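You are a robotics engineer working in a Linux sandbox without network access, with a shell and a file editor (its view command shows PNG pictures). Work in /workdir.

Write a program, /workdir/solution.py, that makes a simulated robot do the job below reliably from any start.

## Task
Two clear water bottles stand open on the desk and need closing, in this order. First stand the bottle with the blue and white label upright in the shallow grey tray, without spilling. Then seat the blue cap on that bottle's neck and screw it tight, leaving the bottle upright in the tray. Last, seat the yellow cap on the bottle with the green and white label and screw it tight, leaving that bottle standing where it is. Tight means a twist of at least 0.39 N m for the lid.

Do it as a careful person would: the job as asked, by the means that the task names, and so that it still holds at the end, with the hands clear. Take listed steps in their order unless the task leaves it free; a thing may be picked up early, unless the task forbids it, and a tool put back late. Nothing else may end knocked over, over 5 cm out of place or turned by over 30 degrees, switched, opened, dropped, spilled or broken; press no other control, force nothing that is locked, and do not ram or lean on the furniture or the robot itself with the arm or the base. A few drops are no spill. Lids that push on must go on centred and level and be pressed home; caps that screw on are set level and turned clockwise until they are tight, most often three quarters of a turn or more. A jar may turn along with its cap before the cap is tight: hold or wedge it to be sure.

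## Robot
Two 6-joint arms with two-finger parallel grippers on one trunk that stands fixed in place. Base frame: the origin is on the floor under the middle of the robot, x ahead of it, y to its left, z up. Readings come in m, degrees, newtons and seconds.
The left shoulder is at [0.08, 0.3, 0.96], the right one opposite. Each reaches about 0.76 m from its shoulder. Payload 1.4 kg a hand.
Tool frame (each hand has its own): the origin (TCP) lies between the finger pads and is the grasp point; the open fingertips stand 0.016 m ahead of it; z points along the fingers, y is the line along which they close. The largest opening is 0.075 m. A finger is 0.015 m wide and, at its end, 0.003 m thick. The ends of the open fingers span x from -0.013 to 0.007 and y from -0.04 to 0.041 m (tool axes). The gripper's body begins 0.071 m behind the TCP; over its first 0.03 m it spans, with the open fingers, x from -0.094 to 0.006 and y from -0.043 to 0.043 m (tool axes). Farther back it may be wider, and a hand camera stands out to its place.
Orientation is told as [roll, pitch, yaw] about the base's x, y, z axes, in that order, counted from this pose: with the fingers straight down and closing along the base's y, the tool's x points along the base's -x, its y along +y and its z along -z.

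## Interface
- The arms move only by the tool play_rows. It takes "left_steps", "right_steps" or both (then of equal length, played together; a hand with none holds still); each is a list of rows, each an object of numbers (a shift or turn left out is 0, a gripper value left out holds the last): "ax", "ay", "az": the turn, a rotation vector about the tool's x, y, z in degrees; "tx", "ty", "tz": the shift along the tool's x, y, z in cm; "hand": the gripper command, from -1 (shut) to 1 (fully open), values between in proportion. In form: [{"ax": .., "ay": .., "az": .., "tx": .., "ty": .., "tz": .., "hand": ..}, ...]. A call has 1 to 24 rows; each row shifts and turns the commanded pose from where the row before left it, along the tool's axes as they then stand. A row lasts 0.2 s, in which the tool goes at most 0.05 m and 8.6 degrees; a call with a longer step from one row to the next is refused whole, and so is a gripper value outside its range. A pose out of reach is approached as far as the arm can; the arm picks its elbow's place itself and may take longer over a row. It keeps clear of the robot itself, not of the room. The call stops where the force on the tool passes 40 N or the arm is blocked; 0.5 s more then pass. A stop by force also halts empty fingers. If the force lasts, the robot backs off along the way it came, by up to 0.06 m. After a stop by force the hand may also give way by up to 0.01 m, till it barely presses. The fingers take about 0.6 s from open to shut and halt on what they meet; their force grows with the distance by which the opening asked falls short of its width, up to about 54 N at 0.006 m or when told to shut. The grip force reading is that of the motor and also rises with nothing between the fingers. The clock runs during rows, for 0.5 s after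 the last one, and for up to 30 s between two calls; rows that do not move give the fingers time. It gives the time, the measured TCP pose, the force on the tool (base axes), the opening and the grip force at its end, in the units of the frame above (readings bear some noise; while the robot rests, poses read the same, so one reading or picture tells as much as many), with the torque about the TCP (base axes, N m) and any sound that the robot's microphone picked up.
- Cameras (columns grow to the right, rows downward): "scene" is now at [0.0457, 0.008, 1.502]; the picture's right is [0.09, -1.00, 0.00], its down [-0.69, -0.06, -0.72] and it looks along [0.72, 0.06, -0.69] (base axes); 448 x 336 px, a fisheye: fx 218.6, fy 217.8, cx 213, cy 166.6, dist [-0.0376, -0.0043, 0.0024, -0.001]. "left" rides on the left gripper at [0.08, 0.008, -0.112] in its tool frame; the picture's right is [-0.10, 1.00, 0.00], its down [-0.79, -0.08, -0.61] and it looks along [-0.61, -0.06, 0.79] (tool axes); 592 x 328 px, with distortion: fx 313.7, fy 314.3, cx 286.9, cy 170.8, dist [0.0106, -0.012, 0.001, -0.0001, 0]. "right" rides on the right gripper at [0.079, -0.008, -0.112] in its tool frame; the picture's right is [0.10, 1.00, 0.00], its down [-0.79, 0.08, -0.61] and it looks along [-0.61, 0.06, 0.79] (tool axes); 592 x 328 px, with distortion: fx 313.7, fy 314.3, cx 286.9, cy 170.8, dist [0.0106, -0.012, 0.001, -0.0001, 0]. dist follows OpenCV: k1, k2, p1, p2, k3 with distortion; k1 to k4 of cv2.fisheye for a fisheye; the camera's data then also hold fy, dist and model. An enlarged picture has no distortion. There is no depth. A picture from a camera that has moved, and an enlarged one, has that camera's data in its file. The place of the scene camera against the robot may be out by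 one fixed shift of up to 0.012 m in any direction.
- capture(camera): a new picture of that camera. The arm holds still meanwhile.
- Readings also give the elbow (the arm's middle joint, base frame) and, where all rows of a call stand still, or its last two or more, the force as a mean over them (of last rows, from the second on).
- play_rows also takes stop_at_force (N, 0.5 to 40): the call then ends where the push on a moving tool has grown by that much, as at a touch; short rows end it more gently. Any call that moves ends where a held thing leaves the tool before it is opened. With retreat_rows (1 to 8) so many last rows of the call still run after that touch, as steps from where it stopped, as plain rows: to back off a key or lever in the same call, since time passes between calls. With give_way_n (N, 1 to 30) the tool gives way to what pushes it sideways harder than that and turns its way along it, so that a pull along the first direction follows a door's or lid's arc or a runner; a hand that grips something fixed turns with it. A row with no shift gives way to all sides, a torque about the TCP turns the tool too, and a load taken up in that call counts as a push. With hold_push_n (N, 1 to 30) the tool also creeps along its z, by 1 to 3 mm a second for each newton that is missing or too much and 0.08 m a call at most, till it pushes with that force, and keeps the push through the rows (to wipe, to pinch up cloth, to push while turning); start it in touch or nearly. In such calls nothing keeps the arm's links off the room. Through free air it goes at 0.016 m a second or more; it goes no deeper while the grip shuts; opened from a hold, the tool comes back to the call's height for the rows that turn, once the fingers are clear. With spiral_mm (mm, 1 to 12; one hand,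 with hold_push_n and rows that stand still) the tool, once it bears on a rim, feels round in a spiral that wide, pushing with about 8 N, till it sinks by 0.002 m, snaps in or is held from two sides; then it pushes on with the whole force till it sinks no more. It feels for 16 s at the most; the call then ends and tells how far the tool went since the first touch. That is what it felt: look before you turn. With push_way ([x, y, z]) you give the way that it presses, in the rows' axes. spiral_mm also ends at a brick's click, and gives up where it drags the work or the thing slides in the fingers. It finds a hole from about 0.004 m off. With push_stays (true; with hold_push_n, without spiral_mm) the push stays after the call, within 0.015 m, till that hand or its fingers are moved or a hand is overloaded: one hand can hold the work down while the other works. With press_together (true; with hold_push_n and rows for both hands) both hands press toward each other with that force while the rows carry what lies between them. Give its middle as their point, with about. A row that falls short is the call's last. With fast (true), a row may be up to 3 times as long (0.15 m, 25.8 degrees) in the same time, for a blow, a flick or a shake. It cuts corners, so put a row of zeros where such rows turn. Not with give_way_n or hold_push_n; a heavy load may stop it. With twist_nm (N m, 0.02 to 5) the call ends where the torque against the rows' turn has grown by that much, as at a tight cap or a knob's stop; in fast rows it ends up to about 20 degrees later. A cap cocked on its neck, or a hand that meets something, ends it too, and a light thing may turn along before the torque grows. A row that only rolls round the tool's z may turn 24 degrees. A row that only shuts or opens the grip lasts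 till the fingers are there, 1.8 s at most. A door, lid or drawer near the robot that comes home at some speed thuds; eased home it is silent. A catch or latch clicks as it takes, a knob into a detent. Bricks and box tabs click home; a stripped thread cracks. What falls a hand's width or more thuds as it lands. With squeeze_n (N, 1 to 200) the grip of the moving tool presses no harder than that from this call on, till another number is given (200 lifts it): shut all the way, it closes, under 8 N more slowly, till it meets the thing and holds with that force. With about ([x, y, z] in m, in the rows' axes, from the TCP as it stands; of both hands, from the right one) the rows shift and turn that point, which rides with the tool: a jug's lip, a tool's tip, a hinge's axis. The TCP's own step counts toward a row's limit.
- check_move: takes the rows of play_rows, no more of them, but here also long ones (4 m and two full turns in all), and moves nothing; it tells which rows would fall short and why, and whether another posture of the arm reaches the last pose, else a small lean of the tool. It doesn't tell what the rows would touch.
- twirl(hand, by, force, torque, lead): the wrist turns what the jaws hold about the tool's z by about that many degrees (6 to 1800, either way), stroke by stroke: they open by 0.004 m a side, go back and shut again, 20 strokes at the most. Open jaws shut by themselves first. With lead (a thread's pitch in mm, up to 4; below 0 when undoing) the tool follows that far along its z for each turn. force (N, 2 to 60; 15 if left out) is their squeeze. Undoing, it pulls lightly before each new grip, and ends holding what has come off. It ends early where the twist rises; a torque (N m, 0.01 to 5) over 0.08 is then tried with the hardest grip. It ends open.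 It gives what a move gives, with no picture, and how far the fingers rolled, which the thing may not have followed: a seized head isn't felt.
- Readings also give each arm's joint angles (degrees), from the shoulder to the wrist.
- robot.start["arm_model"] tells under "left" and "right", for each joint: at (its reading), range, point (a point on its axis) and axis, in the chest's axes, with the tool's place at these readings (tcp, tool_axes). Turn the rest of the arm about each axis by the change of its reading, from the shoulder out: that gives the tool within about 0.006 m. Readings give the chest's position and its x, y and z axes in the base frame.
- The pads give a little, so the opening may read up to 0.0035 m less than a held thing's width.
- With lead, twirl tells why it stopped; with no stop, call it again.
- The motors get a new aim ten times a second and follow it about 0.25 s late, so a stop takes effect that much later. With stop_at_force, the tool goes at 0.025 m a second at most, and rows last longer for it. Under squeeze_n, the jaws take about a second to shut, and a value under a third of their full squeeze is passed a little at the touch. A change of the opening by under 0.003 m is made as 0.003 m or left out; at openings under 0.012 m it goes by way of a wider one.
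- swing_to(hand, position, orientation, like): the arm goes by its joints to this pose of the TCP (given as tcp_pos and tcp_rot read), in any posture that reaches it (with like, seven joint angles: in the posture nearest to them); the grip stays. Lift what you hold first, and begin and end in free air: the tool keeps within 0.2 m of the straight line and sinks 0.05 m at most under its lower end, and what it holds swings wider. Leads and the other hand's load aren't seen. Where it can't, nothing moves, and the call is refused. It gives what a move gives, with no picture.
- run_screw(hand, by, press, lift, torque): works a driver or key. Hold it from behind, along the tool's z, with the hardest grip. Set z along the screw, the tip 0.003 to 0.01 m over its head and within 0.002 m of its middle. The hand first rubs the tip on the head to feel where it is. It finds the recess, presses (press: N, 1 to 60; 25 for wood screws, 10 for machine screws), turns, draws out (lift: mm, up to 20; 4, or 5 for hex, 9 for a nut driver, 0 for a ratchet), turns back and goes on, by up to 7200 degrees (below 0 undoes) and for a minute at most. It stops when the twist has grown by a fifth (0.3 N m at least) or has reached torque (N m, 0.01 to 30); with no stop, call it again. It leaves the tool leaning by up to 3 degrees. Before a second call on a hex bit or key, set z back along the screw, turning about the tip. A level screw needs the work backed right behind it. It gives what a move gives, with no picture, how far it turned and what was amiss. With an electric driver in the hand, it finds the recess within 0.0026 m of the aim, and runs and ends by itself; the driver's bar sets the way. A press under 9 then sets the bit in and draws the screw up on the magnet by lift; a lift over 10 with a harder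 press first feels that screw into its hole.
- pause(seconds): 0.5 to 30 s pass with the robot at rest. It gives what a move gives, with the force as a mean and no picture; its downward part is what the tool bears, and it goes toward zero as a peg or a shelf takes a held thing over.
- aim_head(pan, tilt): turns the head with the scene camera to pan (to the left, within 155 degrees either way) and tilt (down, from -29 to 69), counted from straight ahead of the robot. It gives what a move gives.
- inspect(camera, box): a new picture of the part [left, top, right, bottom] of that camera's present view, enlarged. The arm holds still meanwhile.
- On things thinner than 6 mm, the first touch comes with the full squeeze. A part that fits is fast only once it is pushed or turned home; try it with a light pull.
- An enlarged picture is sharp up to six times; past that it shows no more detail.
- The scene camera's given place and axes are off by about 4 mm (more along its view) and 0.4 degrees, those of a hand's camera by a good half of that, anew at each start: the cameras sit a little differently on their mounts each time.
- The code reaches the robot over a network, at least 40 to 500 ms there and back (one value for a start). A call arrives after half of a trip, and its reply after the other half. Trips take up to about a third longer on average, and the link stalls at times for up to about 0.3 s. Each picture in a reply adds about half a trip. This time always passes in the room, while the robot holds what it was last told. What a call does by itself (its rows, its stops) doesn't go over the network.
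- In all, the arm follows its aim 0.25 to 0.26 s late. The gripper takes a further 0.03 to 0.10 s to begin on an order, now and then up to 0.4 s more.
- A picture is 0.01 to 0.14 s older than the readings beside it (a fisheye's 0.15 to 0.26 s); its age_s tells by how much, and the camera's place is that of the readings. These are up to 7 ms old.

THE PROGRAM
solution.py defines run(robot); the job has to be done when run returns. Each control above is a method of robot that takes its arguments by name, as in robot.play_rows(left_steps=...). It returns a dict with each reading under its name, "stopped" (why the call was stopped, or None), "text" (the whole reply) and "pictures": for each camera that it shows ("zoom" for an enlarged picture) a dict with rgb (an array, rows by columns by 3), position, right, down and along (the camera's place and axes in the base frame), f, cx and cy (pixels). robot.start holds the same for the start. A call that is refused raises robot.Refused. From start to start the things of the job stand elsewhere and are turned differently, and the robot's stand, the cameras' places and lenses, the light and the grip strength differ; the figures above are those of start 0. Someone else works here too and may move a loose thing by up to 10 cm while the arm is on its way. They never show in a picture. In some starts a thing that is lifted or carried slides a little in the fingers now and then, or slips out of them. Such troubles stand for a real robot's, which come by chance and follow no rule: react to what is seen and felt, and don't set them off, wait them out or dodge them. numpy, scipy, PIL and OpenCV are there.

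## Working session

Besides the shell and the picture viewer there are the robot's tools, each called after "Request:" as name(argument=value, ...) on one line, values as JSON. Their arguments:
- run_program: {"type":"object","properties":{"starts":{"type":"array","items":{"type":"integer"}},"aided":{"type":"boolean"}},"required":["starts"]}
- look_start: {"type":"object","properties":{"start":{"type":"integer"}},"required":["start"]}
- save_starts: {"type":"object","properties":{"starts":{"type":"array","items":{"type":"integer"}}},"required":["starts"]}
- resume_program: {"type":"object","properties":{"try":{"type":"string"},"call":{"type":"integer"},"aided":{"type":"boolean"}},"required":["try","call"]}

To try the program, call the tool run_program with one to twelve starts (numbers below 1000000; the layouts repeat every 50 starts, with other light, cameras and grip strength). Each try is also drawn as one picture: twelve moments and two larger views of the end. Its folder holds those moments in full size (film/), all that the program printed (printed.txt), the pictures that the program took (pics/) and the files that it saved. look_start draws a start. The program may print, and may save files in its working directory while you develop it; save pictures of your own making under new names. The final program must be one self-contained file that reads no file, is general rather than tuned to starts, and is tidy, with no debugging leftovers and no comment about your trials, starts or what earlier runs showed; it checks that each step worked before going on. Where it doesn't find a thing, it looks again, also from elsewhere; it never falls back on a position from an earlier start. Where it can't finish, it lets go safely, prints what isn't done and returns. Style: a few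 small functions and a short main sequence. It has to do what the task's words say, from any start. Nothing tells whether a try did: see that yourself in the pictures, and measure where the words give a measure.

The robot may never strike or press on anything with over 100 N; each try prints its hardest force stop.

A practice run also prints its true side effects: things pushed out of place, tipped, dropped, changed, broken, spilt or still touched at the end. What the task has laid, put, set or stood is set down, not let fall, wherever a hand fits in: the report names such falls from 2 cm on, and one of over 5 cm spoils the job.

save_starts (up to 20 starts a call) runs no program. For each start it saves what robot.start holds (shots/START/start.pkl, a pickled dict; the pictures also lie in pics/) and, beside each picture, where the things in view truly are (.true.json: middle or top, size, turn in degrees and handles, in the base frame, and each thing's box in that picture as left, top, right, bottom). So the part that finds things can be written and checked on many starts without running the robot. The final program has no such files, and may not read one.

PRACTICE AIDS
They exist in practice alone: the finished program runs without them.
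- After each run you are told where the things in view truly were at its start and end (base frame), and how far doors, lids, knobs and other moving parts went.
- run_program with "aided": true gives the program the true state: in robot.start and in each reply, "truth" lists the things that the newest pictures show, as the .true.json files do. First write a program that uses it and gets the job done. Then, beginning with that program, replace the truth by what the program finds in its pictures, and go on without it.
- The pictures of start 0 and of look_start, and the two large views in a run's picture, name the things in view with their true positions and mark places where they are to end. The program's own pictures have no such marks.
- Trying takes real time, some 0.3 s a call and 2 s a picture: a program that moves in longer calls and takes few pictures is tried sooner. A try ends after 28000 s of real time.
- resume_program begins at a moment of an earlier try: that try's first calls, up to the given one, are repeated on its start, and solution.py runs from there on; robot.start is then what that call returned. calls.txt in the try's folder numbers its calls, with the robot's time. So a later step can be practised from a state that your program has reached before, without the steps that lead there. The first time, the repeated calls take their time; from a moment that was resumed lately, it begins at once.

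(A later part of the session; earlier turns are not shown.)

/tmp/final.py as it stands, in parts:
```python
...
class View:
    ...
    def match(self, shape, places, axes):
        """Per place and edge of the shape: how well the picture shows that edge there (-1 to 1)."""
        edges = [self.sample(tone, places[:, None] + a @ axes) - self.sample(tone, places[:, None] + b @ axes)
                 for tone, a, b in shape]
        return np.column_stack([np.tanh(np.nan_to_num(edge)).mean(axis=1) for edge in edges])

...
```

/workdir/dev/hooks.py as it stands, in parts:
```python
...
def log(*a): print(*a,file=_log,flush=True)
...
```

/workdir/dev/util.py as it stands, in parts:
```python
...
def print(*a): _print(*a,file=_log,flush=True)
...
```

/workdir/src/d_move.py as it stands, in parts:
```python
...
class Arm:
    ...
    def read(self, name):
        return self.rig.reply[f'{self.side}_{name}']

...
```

Request:
run_program(starts=[401,402,403,405,407,408,409,410,411,412,413,414], aided=false)

```text
start 401: the program ran to its end; ended at 542 s after 304 calls; force stops 0; side effects: none; picture: runs/048_start401/film.png
truly, at the start (base frame, m): water bottle middle [0.494, -0.066, 0.866], turned 19.0 degrees; grey battery tray top [0.43, -0.16, 0.763], turned 0.0 degrees; water bottle middle [0.398, 0.071, 0.866], turned 153.0 degrees; lid middle [0.53, -0.24, 0.766], turned -90.0 degrees; grey battery tray middle [0.43, -0.16, 0.766], turned 0.0 degrees; lid middle [0.53, 0.23, 0.766], turned -90.0 degrees; soldering iron middle [0.711, -0.205, 0.799], turned -90.0 degrees; green practice board middle [0.645, -0.085, 0.774], turned -90.0 degrees; steel board holder middle [0.645, -0.085, 0.767], turned -90.0 degrees; soldering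 iron rest middle [0.71, -0.19, 0.783], turned -90.0 degrees; transistor bag middle [0.657, 0.5, 0.765]; test button middle [0.676, 0.088, 0.78], slid to -0.0 (shut 0.0, open 0.002); yellow battery tester middle [0.695, 0.105, 0.774], turned -94.0 degrees; experiment board middle [0.75, 0.31, 0.78], turned -87.0 degrees; top desk drawer middle [0.535, -0.569, 0.618], slid to 0.0 (shut 0.0, open 0.36); kitchen scale tare button middle [0.674, -0.575, 0.779], slid to -0.0 (shut 0.0, open 0.002)
truly, at the end (base frame, m): water bottle middle [0.438, -0.165, 0.87], turned 5.0 degrees; grey battery tray top [0.433, -0.16, 0.763], turned 0.0 degrees; water bottle middle [0.396, 0.077, 0.866], turned 157.0 degrees; lid middle [0.438, -0.165, 0.974], turned -62.0 degrees; lid middle [0.396, 0.077, 0.97], turned -2.0 degrees; grey battery tray middle [0.433, -0.16, 0.766], turned 0.0 degrees
truly, parts that move: test button slides from 0 (shut) to 2 (open) mm: -0 at the start, -0 to -0 on the way, -0 at the end; top desk drawer slides from 0 (shut) to 360 (open) mm: 0 at the start, 0 to 0 on the way, 0 at the end; kitchen scale tare button slides from 0 (shut) to 2 (open) mm: -0 at the start, -0 to -0 on the way, -0 at the end; first bay contact spring slides from 0 (shut) to 2 (open) mm: -0 at the start, -0 to -0 on the way, -0 at the end; tester contact spring slides from 0 (shut) to 2 (open) mm: -0 at the start, -0 to -0 on the way, -0 at the end; yellow bell button slides from 0 (shut) to 2 (open) mm: -0 at the start, -0 to -0 on the way, -0 at the end; yellow propeller turns from 0 (shut) to 360 (open) degrees: -0 at the start, -0 to -0 on the way, -0 at the end; second bay contact spring slides from 0 (shut) to 2 (open) mm: -0 at the start, -0 to -0 on the way, -0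 at the end
all done

start 402: the program ran to its end; ended at 650 s after 331 calls; force stops 0; side effects: none; picture: runs/048_start402/film.png
truly, at the start (base frame, m): water bottle middle [0.576, -0.053, 0.866], turned -98.0 degrees; grey battery tray top [0.48, -0.21, 0.763], turned 0.0 degrees; water bottle middle [0.523, 0.037, 0.866], turned 158.0 degrees; grey battery tray middle [0.48, -0.21, 0.766], turned 0.0 degrees; lid middle [0.58, -0.29, 0.766], turned -90.0 degrees; lid middle [0.58, 0.18, 0.766], turned -90.0 degrees; green practice board middle [0.695, -0.135, 0.774], turned -90.0 degrees; steel board holder middle [0.695, -0.135, 0.767], turned -90.0 degrees; transistor bag middle [0.707, 0.45, 0.765]; servo dial middle [0.752, 0.27, 0.79], turned to 0.0 degrees (shut 0.0, open 180.0); soldering iron middle [0.761, -0.255, 0.799], turned -90.0 degrees; yellow bell button middle [0.752, 0.223, 0.779], slid to -0.0 (shut 0.0, open 0.002); soldering iron rest middle [0.76, -0.24, 0.783], turned -90.0 degrees; experiment board middle [0.8, 0.26, 0.78], turned -87.0 degrees; yellow battery tester middle [0.745, 0.055, 0.774], turned -94.0 degrees
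truly, at the end (base frame, m): water bottle middle [0.488, -0.219, 0.87], turned -128.0 degrees; grey battery tray top [0.481, -0.214, 0.763], turned -1.0 degrees; water bottle middle [0.52, 0.045, 0.866], turned 161.0 degrees; lid middle [0.488, -0.219, 0.974], turned -32.0 degrees; grey battery tray middle [0.481, -0.214, 0.766], turned -1.0 degrees; lid middle [0.52, 0.045, 0.97], turned 4.0 degrees
truly, parts that move: servo dial turns from 0 (shut) to 180 (open) degrees: 0 at the start, 0 to 0 on the way, 0 at the end; yellow bell button slides from 0 (shut) to 2 (open) mm: -0 at the start, -0 to -0 on the way, -0 at the end; test button slides from 0 (shut) to 2 (open) mm: -0 at the start, -0 to -0 on the way, -0 at the end; yellow propeller turns from 0 (shut) to 360 (open) degrees: -0 at the start, -0 to -0 on the way, -0 at the end; servo arm turns from 0 (shut) to 180 (open) degrees: 0 at the start, 0 to 0 on the way, 0 at the end; top desk drawer slides from 0 (shut) to 360 (open) mm: 0 at the start, 0 to 0 on the way, 0 at the end; kitchen scale tare button slides from 0 (shut) to 2 (open) mm: -0 at the start, -0 to -0 on the way, -0 at the end; second bay contact spring slides from 0 (shut) to 2 (open) mm: -0 at the start, -0 to -0 on the way, -0 at the end
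all done

start 403: the program ran to its end; ended at 440 s after 299 calls; force stops 0; side effects: none; picture: runs/048_start403/film.png
truly, at the start (base frame, m): water bottle middle [0.575, 0.022, 0.866], turned -130.0 degrees; grey battery tray top [0.48, -0.16, 0.763], turned 0.0 degrees; water bottle middle [0.453, 0.296, 0.866], turned 95.0 degrees; grey battery tray middle [0.48, -0.16, 0.766], turned 0.0 degrees; lid middle [0.58, -0.24, 0.766], turned -90.0 degrees; lid middle [0.58, 0.23, 0.766], turned -90.0 degrees; soldering iron middle [0.761, -0.205, 0.799], turned -90.0 degrees; green practice board middle [0.695, -0.085, 0.774], turned -90.0 degrees; steel board holder middle [0.695, -0.085, 0.767], turned -90.0 degrees; soldering iron rest middle [0.76, -0.19, 0.783], turned -90.0 degrees; top desk drawer middle [0.585, -0.569, 0.618], slid to 0.0 (shut 0.0, open 0.36); empty white reel middle [0.635, -0.645, 0.772], turned -70.0 degrees
truly, at the end (base frame, m): water bottle middle [0.477, -0.167, 0.87], turned -136.0 degrees; water bottle middle [0.45, 0.3, 0.866], turned 96.0 degrees; lid middle [0.45, 0.3, 0.97], turned -33.0 degrees; lid middle [0.477, -0.167, 0.974], turned -11.0 degrees; grey battery tray middle [0.482, -0.161, 0.766], turned 0.0 degrees
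truly, parts that move: top desk drawer slides from 0 (shut) to 360 (open) mm: 0 at the start, 0 to 0 on the way, 0 at the end; test button slides from 0 (shut) to 2 (open) mm: -0 at the start, -0 to -0 on the way, -0 at the end; yellow propeller turns from 0 (shut) to 360 (open) degrees: -0 at the start, -0 to -0 on the way, -0 at the end; servo dial turns from 0 (shut) to 180 (open) degrees: 0 at the start, 0 to 0 on the way, 0 at the end; second bay contact spring slides from 0 (shut) to 2 (open) mm: -0 at the start, -0 to -0 on the way, -0 at the end; first bay contact spring slides from 0 (shut) to 2 (open) mm: -0 at the start, -0 to -0 on the way, -0 at the end; tester contact spring slides from 0 (shut) to 2 (open) mm: -0 at the start, -0 to -0 on the way, -0 at the end; yellow bell button slides from 0 (shut) to 2 (open) mm: -0 at the start, -0 to -0 on the way, -0 at the end
all done

start 405: the program ran to its end; ended at 536 s after 308 calls; force stops 0; side effects: none; picture: runs/048_start405/film.png
truly, at the start (base frame, m): water bottle middle [0.519, 0.035, 0.866], turned 66.0 degrees; grey battery tray top [0.43, -0.16, 0.763], turned 0.0 degrees; water bottle middle [0.422, 0.062, 0.866], turned 104.0 degrees; lid middle [0.53, -0.24, 0.766], turned -90.0 degrees; grey battery tray middle [0.43, -0.16, 0.766], turned 0.0 degrees; lid middle [0.53, 0.23, 0.766], turned -90.0 degrees; motor switch middle [0.693, 0.369, 0.782], slid to 0.0 (shut 0.0, open 0.012); yellow bell button middle [0.702, 0.273, 0.779], slid to -0.0 (shut 0.0, open 0.002); soldering iron middle [0.711, -0.205, 0.799], turned -90.0 degrees; green practice board middle [0.645, -0.085, 0.774], turned -90.0 degrees; steel board holder middle [0.645, -0.085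, 0.767], turned -90.0 degrees; soldering iron rest middle [0.71, -0.19, 0.783], turned -90.0 degrees; transistor bag middle [0.657, 0.5, 0.765]; test button middle [0.676, 0.088, 0.78], slid to -0.0 (shut 0.0, open 0.002); yellow battery tester middle [0.695, 0.105, 0.774], turned -94.0 degrees; experiment board middle [0.75, 0.31, 0.78], turned -87.0 degrees
truly, at the end (base frame, m): water bottle middle [0.439, -0.167, 0.87], turned 34.0 degrees; grey battery tray top [0.433, -0.163, 0.763], turned -1.0 degrees; water bottle middle [0.421, 0.068, 0.866], turned 101.0 degrees; lid middle [0.439, -0.167, 0.974], turned -60.0 degrees; lid middle [0.421, 0.068, 0.97], turned -1.0 degrees; grey battery tray middle [0.433, -0.163, 0.766], turned -1.0 degrees
truly, parts that move: motor switch slides from 0 (shut) to 12 (open) mm: 0 at the start, 0 to 0 on the way, 0 at the end; yellow bell button slides from 0 (shut) to 2 (open) mm: -0 at the start, -0 to -0 on the way, -0 at the end; test button slides from 0 (shut) to 2 (open) mm: -0 at the start, -0 to -0 on the way, -0 at the end; top desk drawer slides from 0 (shut) to 360 (open) mm: 0 at the start, 0 to 0 on the way, 0 at the end; kitchen scale tare button slides from 0 (shut) to 2 (open) mm: -0 at the start, -0 to -0 on the way, -0 at the end; servo dial turns from 0 (shut) to 180 (open) degrees: 0 at the start, 0 to 0 on the way, 0 at the end; second bay contact spring slides from 0 (shut) to 2 (open) mm: -0 at the start, -0 to -0 on the way, -0 at the end; first bay contact spring slides from 0 (shut) to 2 (open) mm: -0 at the start, -0 to -0 on the way, -0 at the end
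all done

start 407: the program ran to its end; ended at 505 s after 331 calls; force stops 0; side effects: none; picture: runs/048_start407/film.png
truly, at the start (base frame, m): water bottle middle [0.505, 0.068, 0.866], turned 39.0 degrees; grey battery tray top [0.43, -0.11, 0.763], turned 0.0 degrees; water bottle middle [0.457, 0.325, 0.866], turned -19.0 degrees; lid middle [0.53, -0.19, 0.766], turned -90.0 degrees; grey battery tray middle [0.43, -0.11, 0.766], turned 0.0 degrees; lid middle [0.53, 0.28, 0.766], turned -90.0 degrees; soldering iron middle [0.711, -0.155, 0.799], turned -90.0 degrees; empty white reel middle [0.585, -0.595, 0.772], turned -70.0 degrees; soldering iron rest middle [0.71, -0.14, 0.783], turned -90.0 degrees; top desk drawer middle [0.535, -0.519, 0.618], slid to 0.0 (shut 0.0, open 0.36); green practice board middle [0.645, -0.035, 0.774], turned -90.0 degrees; steel board holder middle [0.645, -0.035, 0.767], turned -90.0 degrees; test button middle [0.676, 0.138, 0.78], slid to -0.0 (shut 0.0, open 0.002); kitchen scale middle [0.76, -0.47, 0.769], turned -90.0 degrees; yellow battery tester middle [0.695, 0.155, 0.774], turned -94.0 degrees; soldering iron lead middle [0.823, -0.284, 0.766]
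truly, at the end (base frame, m): water bottle middle [0.436, -0.113, 0.87], turned 25.0 degrees; grey battery tray top [0.432, -0.108, 0.763], turned 0.0 degrees; water bottle middle [0.443, 0.328, 0.866], turned -5.0 degrees; lid middle [0.443, 0.328, 0.97], turned -141.0 degrees; lid middle [0.436, -0.113, 0.974], turned -52.0 degrees; grey battery tray middle [0.432, -0.108, 0.766], turned 0.0 degrees
truly, parts that move: top desk drawer slides from 0 (shut) to 360 (open) mm: 0 at the start, 0 to 0 on the way, 0 at the end; test button slides from 0 (shut) to 2 (open) mm: -0 at the start, -0 to -0 on the way, -0 at the end; servo dial turns from 0 (shut) to 180 (open) degrees: 0 at the start, 0 to 0 on the way, 0 at the end; motor switch slides from 0 (shut) to 12 (open) mm: 0 at the start, 0 to 0 on the way, 0 at the end; second bay contact spring slides from 0 (shut) to 2 (open) mm: -0 at the start, -0 to -0 on the way, -0 at the end; first bay contact spring slides from 0 (shut) to 2 (open) mm: -0 at the start, -0 to -0 on the way, -0 at the end; tester contact spring slides from 0 (shut) to 2 (open) mm: -0 at the start, -0 to -0 on the way, -0 at the end; board power switch slides from 0 (shut) to 12 (open) mm: 0 at the start, 0 to 0 on the way, 0 at the end
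all done

start 408: the program ran to its end; ended at 626 s after 399 calls; force stops 0; side effects: none; picture: runs/048_start408/film.png
truly, at the start (base frame, m): water bottle middle [0.535, -0.001, 0.866], turned -100.0 degrees; grey battery tray top [0.43, -0.11, 0.763], turned 0.0 degrees; water bottle middle [0.428, 0.276, 0.866], turned -39.0 degrees; grey battery tray middle [0.43, -0.11, 0.766], turned 0.0 degrees; lid middle [0.53, 0.28, 0.766], turned -90.0 degrees; soldering iron middle [0.711, -0.155, 0.799], turned -90.0 degrees; soldering iron rest middle [0.71, -0.14, 0.783], turned -90.0 degrees; empty white reel middle [0.585, -0.595, 0.772], turned -70.0 degrees; top desk drawer middle [0.535, -0.519, 0.618], slid to 0.0 (shut 0.0, open 0.36); green practice board middle [0.645, -0.035, 0.774], turned -90.0 degrees; steel board holder middle [0.645, -0.035, 0.767], turned -90.0 degrees; kitchen scale middle [0.76, -0.47, 0.769], turned -90.0 degrees; yellow battery tester middle [0.695, 0.155, 0.774], turned -94.0 degrees; soldering iron lead middle [0.823, -0.284, 0.766]
truly, at the end (base frame, m): water bottle middle [0.437, -0.13, 0.87], turned -123.0 degrees; grey battery tray top [0.431, -0.13, 0.763], turned -4.0 degrees; water bottle middle [0.423, 0.281, 0.866], turned -41.0 degrees; lid middle [0.423, 0.281, 0.97], turned -45.0 degrees; lid middle [0.437, -0.13, 0.974], turned -75.0 degrees; grey battery tray middle [0.431, -0.13, 0.766], turned -4.0 degrees
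truly, parts that move: top desk drawer slides from 0 (shut) to 360 (open) mm: 0 at the start, 0 to 0 on the way, 0 at the end; second bay contact spring slides from 0 (shut) to 2 (open) mm: -0 at the start, -0 to -0 on the way, -0 at the end; first bay contact spring slides from 0 (shut) to 2 (open) mm: -0 at the start, -0 to -0 on the way, -0 at the end; test button slides from 0 (shut) to 2 (open) mm: -0 at the start, -0 to -0 on the way, -0 at the end; yellow bell button slides from 0 (shut) to 2 (open) mm: -0 at the start, -0 to -0 on the way, -0 at the end; tester contact spring slides from 0 (shut) to 2 (open) mm: -0 at the start, -0 to -0 on the way, -0 at the end; yellow propeller turns from 0 (shut) to 360 (open) degrees: -0 at the start, -0 to -0 on the way, -0 at the end; servo dial turns from 0 (shut) to 180 (open) degrees: 0 at the start, 0 to 0 on the way, 0 at the end
trouble: the blue bottle slid in the fingers
trouble: the blue bottle slid in the fingers
all done

start 409: the program ran to its end; ended at 452 s after 303 calls; force stops 0; side effects: none; picture: runs/048_start409/film.png
truly, at the start (base frame, m): water bottle middle [0.552, 0.018, 0.866], turned -92.0 degrees; grey battery tray top [0.38, -0.16, 0.763], turned 0.0 degrees; water bottle middle [0.414, 0.086, 0.866], turned 80.0 degrees; lid middle [0.48, -0.24, 0.766], turned -90.0 degrees; lid middle [0.48, 0.23, 0.766], turned -90.0 degrees; grey battery tray middle [0.38, -0.16, 0.766], turned 0.0 degrees; motor switch middle [0.643, 0.369, 0.782], slid to 0.0 (shut 0.0, open 0.012); yellow bell button middle [0.652, 0.273, 0.779], slid to -0.0 (shut 0.0, open 0.002); soldering iron middle [0.661, -0.205, 0.799], turned -90.0 degrees; soldering iron rest middle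 [0.66, -0.19, 0.783], turned -90.0 degrees; transistor bag middle [0.607, 0.5, 0.765]; green practice board middle [0.595, -0.085, 0.774], turned -90.0 degrees; steel board holder middle [0.595, -0.085, 0.767], turned -90.0 degrees; experiment board middle [0.7, 0.31, 0.78], turned -87.0 degrees; yellow battery tester middle [0.645, 0.105, 0.774], turned -94.0 degrees; yellow propeller middle [0.75, 0.22, 0.806], turned to -0.0 degrees (shut 0.0, open 360.0)
truly, at the end (base frame, m): water bottle middle [0.379, -0.168, 0.87], turned -107.0 degrees; water bottle middle [0.414, 0.086, 0.866], turned 76.0 degrees; lid middle [0.379, -0.168, 0.974], turned -63.0 degrees; lid middle [0.414, 0.086, 0.97], turned -8.0 degrees; grey battery tray middle [0.382, -0.162, 0.766], turned 0.0 degrees; motor switch middle [0.643, 0.369, 0.782], slid to 0.0 (shut 0.0, open 0.012); transistor bag middle [0.607, 0.5, 0.765]
truly, parts that move: motor switch slides from 0 (shut) to 12 (open) mm: 0 at the start, 0 to 0 on the way, 0 at the end; yellow bell button slides from 0 (shut) to 2 (open) mm: -0 at the start, -0 to -0 on the way, -0 at the end; yellow propeller turns from 0 (shut) to 360 (open) degrees: -0 at the start, -0 to -0 on the way, -0 at the end; kitchen scale tare button slides from 0 (shut) to 2 (open) mm: -0 at the start, -0 to -0 on the way, -0 at the end; top desk drawer slides from 0 (shut) to 360 (open) mm: 0 at the start, 0 to 0 on the way, 0 at the end; board power switch slides from 0 (shut) to 12 (open) mm: 0 at the start, 0 to 0 on the way, 0 at the end; servo dial turns from 0 (shut) to 180 (open) degrees: 0 at the start, 0 to 0 on the way, 0 at the end; tester contact spring slides from 0 (shut) to 2 (open) mm: -0 at the start, -0 to -0 on the way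, -0 at the end
all done

start 410: the program ran to its end; ended at 546 s after 289 calls; force stops 0; side effects: none; picture: runs/048_start410/film.png
truly, at the start (base frame, m): water bottle middle [0.528, 0.018, 0.866], turned -109.0 degrees; grey battery tray top [0.43, -0.11, 0.763], turned 0.0 degrees; water bottle middle [0.409, 0.076, 0.866], turned 144.0 degrees; lid middle [0.53, 0.28, 0.766], turned -90.0 degrees; lid middle [0.53, -0.19, 0.766], turned -90.0 degrees; grey battery tray middle [0.43, -0.11, 0.766], turned 0.0 degrees; test button middle [0.676, 0.138, 0.78], slid to -0.0 (shut 0.0, open 0.002); soldering iron middle [0.711, -0.155, 0.799], turned -90.0 degrees; yellow battery tester middle [0.695, 0.155, 0.774], turned -94.0 degrees; empty white reel middle [0.585, -0.595, 0.772], turned -70.0 degrees; soldering iron rest middle [0.71, -0.14, 0.783], turned -90.0 degrees; top desk drawer middle [0.535, -0.519, 0.618], slid to 0.0 (shut 0.0, open 0.36); experiment board middle [0.75, 0.36, 0.78], turned -87.0 degrees; green practice board middle [0.645, -0.035, 0.774], turned -90.0 degrees; transistor bag middle [0.657, 0.55, 0.765]; steel board holder middle [0.645, -0.035, 0.767], turned -90.0 degrees
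truly, at the end (base frame, m): water bottle middle [0.434, -0.115, 0.87], turned -129.0 degrees; water bottle middle [0.403, 0.085, 0.866], turned 140.0 degrees; lid middle [0.434, -0.115, 0.974], turned -60.0 degrees; lid middle [0.403, 0.085, 0.97], turned -16.0 degrees; grey battery tray middle [0.433, -0.11, 0.766], turned 0.0 degrees
truly, parts that move: test button slides from 0 (shut) to 2 (open) mm: -0 at the start, -0 to -0 on the way, -0 at the end; top desk drawer slides from 0 (shut) to 360 (open) mm: 0 at the start, 0 to 0 on the way, 0 at the end; yellow bell button slides from 0 (shut) to 2 (open) mm: -0 at the start, -0 to -0 on the way, -0 at the end; yellow propeller turns from 0 (shut) to 360 (open) degrees: -0 at the start, -0 to -0 on the way, -0 at the end; servo dial turns from 0 (shut) to 180 (open) degrees: 0 at the start, 0 to 0 on the way, 0 at the end; second bay contact spring slides from 0 (shut) to 2 (open) mm: -0 at the start, -0 to -0 on the way, -0 at the end; first bay contact spring slides from 0 (shut) to 2 (open) mm: -0 at the start, -0 to -0 on the way, -0 at the end; tester contact spring slides from 0 (shut) to 2 (open) mm: -0 at the start, -0 to -0 on the way, -0 at the end
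all done

start 411: the program ran to its end; ended at 447 s after 285 calls; force stops 0; side effects: none; picture: runs/048_start411/film.png
truly, at the start (base frame, m): water bottle middle [0.481, -0.023, 0.866], turned -4.0 degrees; grey battery tray top [0.43, -0.11, 0.763], turned 0.0 degrees; water bottle middle [0.433, 0.071, 0.866], turned -39.0 degrees; lid middle [0.53, 0.28, 0.766], turned -90.0 degrees; lid middle [0.53, -0.19, 0.766], turned -90.0 degrees; grey battery tray middle [0.43, -0.11, 0.766], turned 0.0 degrees; test button middle [0.676, 0.138, 0.78], slid to -0.0 (shut 0.0, open 0.002); soldering iron middle [0.711, -0.155, 0.799], turned -90.0 degrees; yellow battery tester middle [0.695, 0.155, 0.774], turned -94.0 degrees; empty white reel middle [0.585, -0.595, 0.772], turned -70.0 degrees; soldering iron rest middle [0.71, -0.14, 0.783], turned -90.0 degrees; top desk drawer middle [0.535, -0.519, 0.618], slid to 0.0 (shut 0.0, open 0.36); experiment board middle [0.75, 0.36, 0.78], turned -87.0 degrees; transistor bag middle [0.657, 0.55, 0.765]; green practice board middle [0.645, -0.035, 0.774], turned -90.0 degrees; steel board holder middle [0.645, -0.035, 0.767], turned -90.0 degrees
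truly, at the end (base frame, m): water bottle middle [0.435, -0.116, 0.87], turned -19.0 degrees; water bottle middle [0.428, 0.079, 0.866], turned -38.0 degrees; lid middle [0.435, -0.116, 0.974], turned -75.0 degrees; lid middle [0.428, 0.079, 0.97], turned -21.0 degrees; grey battery tray middle [0.433, -0.112, 0.766], turned -1.0 degrees
truly, parts that move: test button slides from 0 (shut) to 2 (open) mm: -0 at the start, -0 to -0 on the way, -0 at the end; top desk drawer slides from 0 (shut) to 360 (open) mm: 0 at the start, 0 to 0 on the way, 0 at the end; first bay contact spring slides from 0 (shut) to 2 (open) mm: -0 at the start, -0 to -0 on the way, -0 at the end; tester contact spring slides from 0 (shut) to 2 (open) mm: -0 at the start, -0 to -0 on the way, -0 at the end; yellow bell button slides from 0 (shut) to 2 (open) mm: -0 at the start, -0 to -0 on the way, -0 at the end; yellow propeller turns from 0 (shut) to 360 (open) degrees: -0 at the start, -0 to -0 on the way, -0 at the end; second bay contact spring slides from 0 (shut) to 2 (open) mm: -0 at the start, -0 to -0 on the way, -0 at the end; motor switch slides from 0 (shut) to 12 (open) mm: 0 at the start, 0 to 0 on the way, 0 at the end
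all done

start 412: the program ran to its end; ended at 495 s after 337 calls; force stops 0; side effects: none; picture: runs/048_start412/film.png
truly, at the start (base frame, m): water bottle middle [0.53, 0.104, 0.866], turned 22.0 degrees; grey battery tray top [0.43, -0.16, 0.763], turned 0.0 degrees; water bottle middle [0.41, 0.178, 0.866], turned 123.0 degrees; lid middle [0.53, -0.24, 0.766], turned -90.0 degrees; lid middle [0.53, 0.23, 0.766], turned -90.0 degrees; grey battery tray middle [0.43, -0.16, 0.766], turned 0.0 degrees; yellow bell button middle [0.702, 0.273, 0.779], slid to -0.0 (shut 0.0, open 0.002); soldering iron middle [0.711, -0.205, 0.799], turned -90.0 degrees; green practice board middle [0.645, -0.085, 0.774], turned -90.0 degrees; transistor bag middle [0.657, 0.5, 0.765]; steel board holder middle [0.645, -0.085, 0.767], turned -90.0 degrees; soldering iron rest middle [0.71, -0.19, 0.783], turned -90.0 degrees; test button middle [0.676, 0.088, 0.78], slid to -0.0 (shut 0.0, open 0.002); experiment board middle [0.75, 0.31, 0.78], turned -87.0 degrees; yellow battery tester middle [0.695, 0.105, 0.774], turned -94.0 degrees; top desk drawer middle [0.535, -0.569, 0.618], slid to 0.0 (shut 0.0, open 0.36)
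truly, at the end (base frame, m): water bottle middle [0.439, -0.174, 0.87], turned -3.0 degrees; grey battery tray top [0.434, -0.173, 0.763], turned -3.0 degrees; water bottle middle [0.399, 0.187, 0.866], turned 130.0 degrees; lid middle [0.399, 0.187, 0.97], turned 74.0 degrees; lid middle [0.439, -0.174, 0.974], turned -68.0 degrees; grey battery tray middle [0.434, -0.173, 0.766], turned -3.0 degrees
truly, parts that move: yellow bell button slides from 0 (shut) to 2 (open) mm: -0 at the start, -0 to -0 on the way, -0 at the end; test button slides from 0 (shut) to 2 (open) mm: -0 at the start, -0 to -0 on the way, -0 at the end; top desk drawer slides from 0 (shut) to 360 (open) mm: 0 at the start, 0 to 0 on the way, 0 at the end; kitchen scale tare button slides from 0 (shut) to 2 (open) mm: -0 at the start, -0 to -0 on the way, -0 at the end; tester contact spring slides from 0 (shut) to 2 (open) mm: -0 at the start, -0 to -0 on the way, -0 at the end; yellow propeller turns from 0 (shut) to 360 (open) degrees: -0 at the start, -0 to -0 on the way, -0 at the end; servo dial turns from 0 (shut) to 180 (open) degrees: 0 at the start, 0 to 0 on the way, 0 at the end; motor switch slides from 0 (shut) to 12 (open) mm: 0 at the start, 0 to 0 on the way, 0 at the end
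all done

start 413: the program ran to its end; ended at 464 s after 309 calls; force stops 0; side effects: none; picture: runs/048_start413/film.png
truly, at the start (base frame, m): water bottle middle [0.512, -0.049, 0.866], turned 171.0 degrees; grey battery tray top [0.38, -0.21, 0.763], turned 0.0 degrees; water bottle middle [0.355, 0.204, 0.866], turned -16.0 degrees; lid middle [0.48, -0.29, 0.766], turned -90.0 degrees; grey battery tray middle [0.38, -0.21, 0.766], turned 0.0 degrees; lid middle [0.48, 0.18, 0.766], turned -90.0 degrees; soldering iron middle [0.661, -0.255, 0.799], turned -90.0 degrees; green practice board middle [0.595, -0.135, 0.774], turned -90.0 degrees; steel board holder middle [0.595, -0.135, 0.767], turned -90.0 degrees; yellow bell button middle [0.652, 0.223, 0.779], slid to -0.0 (shut 0.0, open 0.002); transistor bag middle [0.607, 0.45, 0.765]; soldering iron rest middle [0.66, -0.24, 0.783], turned -90.0 degrees; experiment board middle [0.7, 0.26, 0.78], turned -87.0 degrees; blue nine volt battery middle [0.747, 0.361, 0.801], turned -87.0 degrees; yellow battery tester middle [0.645, 0.055, 0.774], turned -94.0 degrees; enter key middle [0.647, 0.58, 0.782], slid to -0.0 (shut 0.0, open 0.002)
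truly, at the end (base frame, m): water bottle middle [0.387, -0.218, 0.87], turned 161.0 degrees; water bottle middle [0.348, 0.211, 0.866], turned -10.0 degrees; lid middle [0.348, 0.211, 0.97], turned 101.0 degrees; lid middle [0.387, -0.218, 0.974], turned -59.0 degrees; grey battery tray middle [0.385, -0.213, 0.766], turned -1.0 degrees; transistor bag middle [0.607, 0.45, 0.765]; soldering iron middle [0.661, -0.255, 0.799], turned -90.0 degrees
truly, parts that move: yellow bell button slides from 0 (shut) to 2 (open) mm: -0 at the start, -0 to -0 on the way, -0 at the end; enter key slides from 0 (shut) to 2 (open) mm: -0 at the start, -0 to -0 on the way, -0 at the end; kitchen scale tare button slides from 0 (shut) to 2 (open) mm: -0 at the start, -0 to -0 on the way, -0 at the end; top desk drawer slides from 0 (shut) to 360 (open) mm: 0 at the start, 0 to 0 on the way, 0 at the end; servo dial turns from 0 (shut) to 180 (open) degrees: 0 at the start, 0 to 0 on the way, 0 at the end; board power switch slides from 0 (shut) to 12 (open) mm: 0 at the start, 0 to 0 on the way, 0 at the end; motor switch slides from 0 (shut) to 12 (open) mm: 0 at the start, 0 to 0 on the way, 0 at the end; second bay contact spring slides from 0 (shut) to 2 (open) mm: -0 at the start, -0 to -0 on the way, -0 at the end
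all done

start 414: the program ran to its end; ended at 487 s after 292 calls; force stops 0; side effects: none; picture: runs/048_start414/film.png
truly, at the start (base frame, m): water bottle middle [0.459, 0.002, 0.866], turned 50.0 degrees; grey battery tray top [0.43, -0.11, 0.763], turned 0.0 degrees; water bottle middle [0.377, 0.14, 0.866], turned 104.0 degrees; lid middle [0.53, 0.28, 0.766], turned -90.0 degrees; lid middle [0.53, -0.19, 0.766], turned -90.0 degrees; grey battery tray middle [0.43, -0.11, 0.766], turned 0.0 degrees; soldering iron middle [0.711, -0.155, 0.799], turned -90.0 degrees; yellow battery tester middle [0.695, 0.155, 0.774], turned -94.0 degrees; empty white reel middle [0.585, -0.595, 0.772], turned -70.0 degrees; soldering iron rest middle [0.71, -0.14, 0.783], turned -90.0 degrees; top desk drawer middle [0.535, -0.519, 0.618], slid to 0.0 (shut 0.0, open 0.36); experiment board middle [0.75, 0.36, 0.78], turned -87.0 degrees; transistor bag middle [0.657, 0.55, 0.765]; green practice board middle [0.645, -0.035, 0.774], turned -90.0 degrees; steel board holder middle [0.645, -0.035, 0.767], turned -90.0 degrees; kitchen scale middle [0.76, -0.47, 0.769], turned -90.0 degrees
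truly, at the end (base frame, m): water bottle middle [0.438, -0.118, 0.87], turned 32.0 degrees; grey battery tray top [0.432, -0.113, 0.763], turned -1.0 degrees; water bottle middle [0.371, 0.147, 0.866], turned 111.0 degrees; lid middle [0.371, 0.147, 0.97], turned 2.0 degrees; lid middle [0.438, -0.118, 0.974], turned -69.0 degrees; grey battery tray middle [0.432, -0.113, 0.766], turned -1.0 degrees
truly, parts that move: top desk drawer slides from 0 (shut) to 360 (open) mm: 0 at the start, 0 to 0 on the way, 0 at the end; test button slides from 0 (shut) to 2 (open) mm: -0 at the start, -0 to -0 on the way, -0 at the end; tester contact spring slides from 0 (shut) to 2 (open) mm: -0 at the start, -0 to -0 on the way, -0 at the end; yellow bell button slides from 0 (shut) to 2 (open) mm: -0 at the start, -0 to -0 on the way, -0 at the end; servo dial turns from 0 (shut) to 180 (open) degrees: 0 at the start, 0 to 0 on the way, 0 at the end; second bay contact spring slides from 0 (shut) to 2 (open) mm: -0 at the start, -0 to -0 on the way, -0 at the end; first bay contact spring slides from 0 (shut) to 2 (open) mm: -0 at the start, -0 to -0 on the way, -0 at the end; motor switch slides from 0 (shut) to 12 (open) mm: 0 at the start, 0 to 0 on the way, 0 at the end
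all done
```

```bash
cd /workdir; cat > dev/near.py <<'E'
import glob,re,sys,numpy as np
num=lambda x:np.array([float(v) for v in x.split()])
for f in sorted(glob.glob(f'/workdir/runs/{sys.argv[1]}_start*/log.txt')):
    L=[l for l in open(f).read().split('\n') if not l.startswith('    reach') and 'stops so far' not in l or 'heard' in l]
    o=[]; st=''
    for i,l in enumerate(L):
        b=[num(x) for x in re.findall(r'\[([-0-9. ]+)\]',l)]
        if 'TROUBLE' in l: o.append('T:'+l[8:45])
        if 'heard' in l: o.append('HEARD '+l.split('heard:')[1][:12])
        if 'GIVE' in l and (float(l.split()[2])>3 or float(l.split()[3])>8): o.append(' '.join(l.split()[:4]+l.split()[6:]))
        if l.strip().startswith('landed'): st+='l'
        if 'pulled' in l: st+='p' if float(l.split()[1])<11 else 'P'
        if l.strip().startswith('stroke'): st+='T' if 'True' in l else '.'
        if l.strip().startswith('gap') and 'stroke' in L[i-1]+L[i-2]: st+=f'({b[1][1]}) '
        if l.strip().startswith('route') and b[0].min()<12: o.append(f'route {b[0].min()}')
        if l.strip().startswith('see label') and (b[3].mean()<.42 or np.abs(b[1]).max()>35): o.append(f'label {b[1]} {b[3].mean():.2f}')
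        if re.match(r'\s*see (cap|ring) \[',l) and (b[3].mean()<.44 or np.abs(b[1]).max()>30): o.append(f'{l.split()[1]} {b[1]} {b[3].mean():.2f}')
        if l.strip().startswith('width') and not .061<float(l.split()[1])<.065: o.append(l.strip()[:12])
        if l.strip().startswith('placed') and i>20 and abs(b[0][1])>4 and abs(b[0][1])<30: o.append(f'placed {b[0][:2]}')
    print(f[14:-8],st,*o,sep=' | ')
E
python3 dev/near.py '04[78]' | cut -c1-260
```

```text
047_start106 | lp....TT(10.8) lPllp....TT(10.0)  | width 0.0587
047_start316 | lp....TT(10.7) lp....TT(10.6)  | placed [-2.  -4.4] | GIVE left 0.0 16.4 go take_cap | width 0.0594 | placed [-1.9 -4.4]
047_start366 | lPlp....TT(10.8) llp....TT(10.5)  | GIVE left 0.0 16.6 go take_cap | GIVE left 0.0 10.5 put_cap fetch_cap | GIVE left 0.0 10.5 go put_cap | width 0.06 m
047_start6 | lp....TT(10.8) lPllp....TT(10.2)  | width 0.0595
048_start401 | llp....TT(11.2) lp....TT(10.6)  | width 0.06 m
048_start402 | lp....TT(10.9) llp....TT(10.7)  | placed [ 6.  -4.1] | width 0.06 m | placed [ 6.1 -4.1]
048_start403 | lp....TT(11.1) llp....TT(10.6)  | placed [-4.2 -4.6] | width 0.0603 | placed [-4.1 -4.6]
048_start405 | llp....TT(10.7) lp....TT(10.6)  | width 0.0582
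048_start407 | llp....TT(10.9) lp....TT(10.3)  | placed [ 3.5 -5.1] | width 0.0598 | placed [ 3.5 -5.1]
048_start408 | lp....TT(10.7) lp....TT(10.6)  | T:the blue bottle slid in the fingers | T:the blue bottle slid in the fingers | width 0.0598
048_start409 | llp....TT(11.0) lp....TT(10.5)  | placed [-3.2 -4.8] | width 0.0589 | placed [-3.2 -4.9]
048_start410 | lp....TT(10.8) llp....TT(10.3)  | placed [-1.7 -5.3] | width 0.0594 | placed [-1.8 -5.2]
048_start411 | lp....TT(10.9) llp....TT(10.8)  | width 0.0582
048_start412 | lp....TT(10.7) llp....TT(10.4)  | width 0.059 
048_start413 | lp....TT(10.7) llp....TT(10.5)  | placed [ 1.2 -4.7] | width 0.0591 | placed [ 1.2 -4.7]
048_start414 | lp....TT(10.6) lp....TT(10.7)  | placed [ 3.9 -4.7] | width 0.0598 | placed [ 3.8 -4.7]
```

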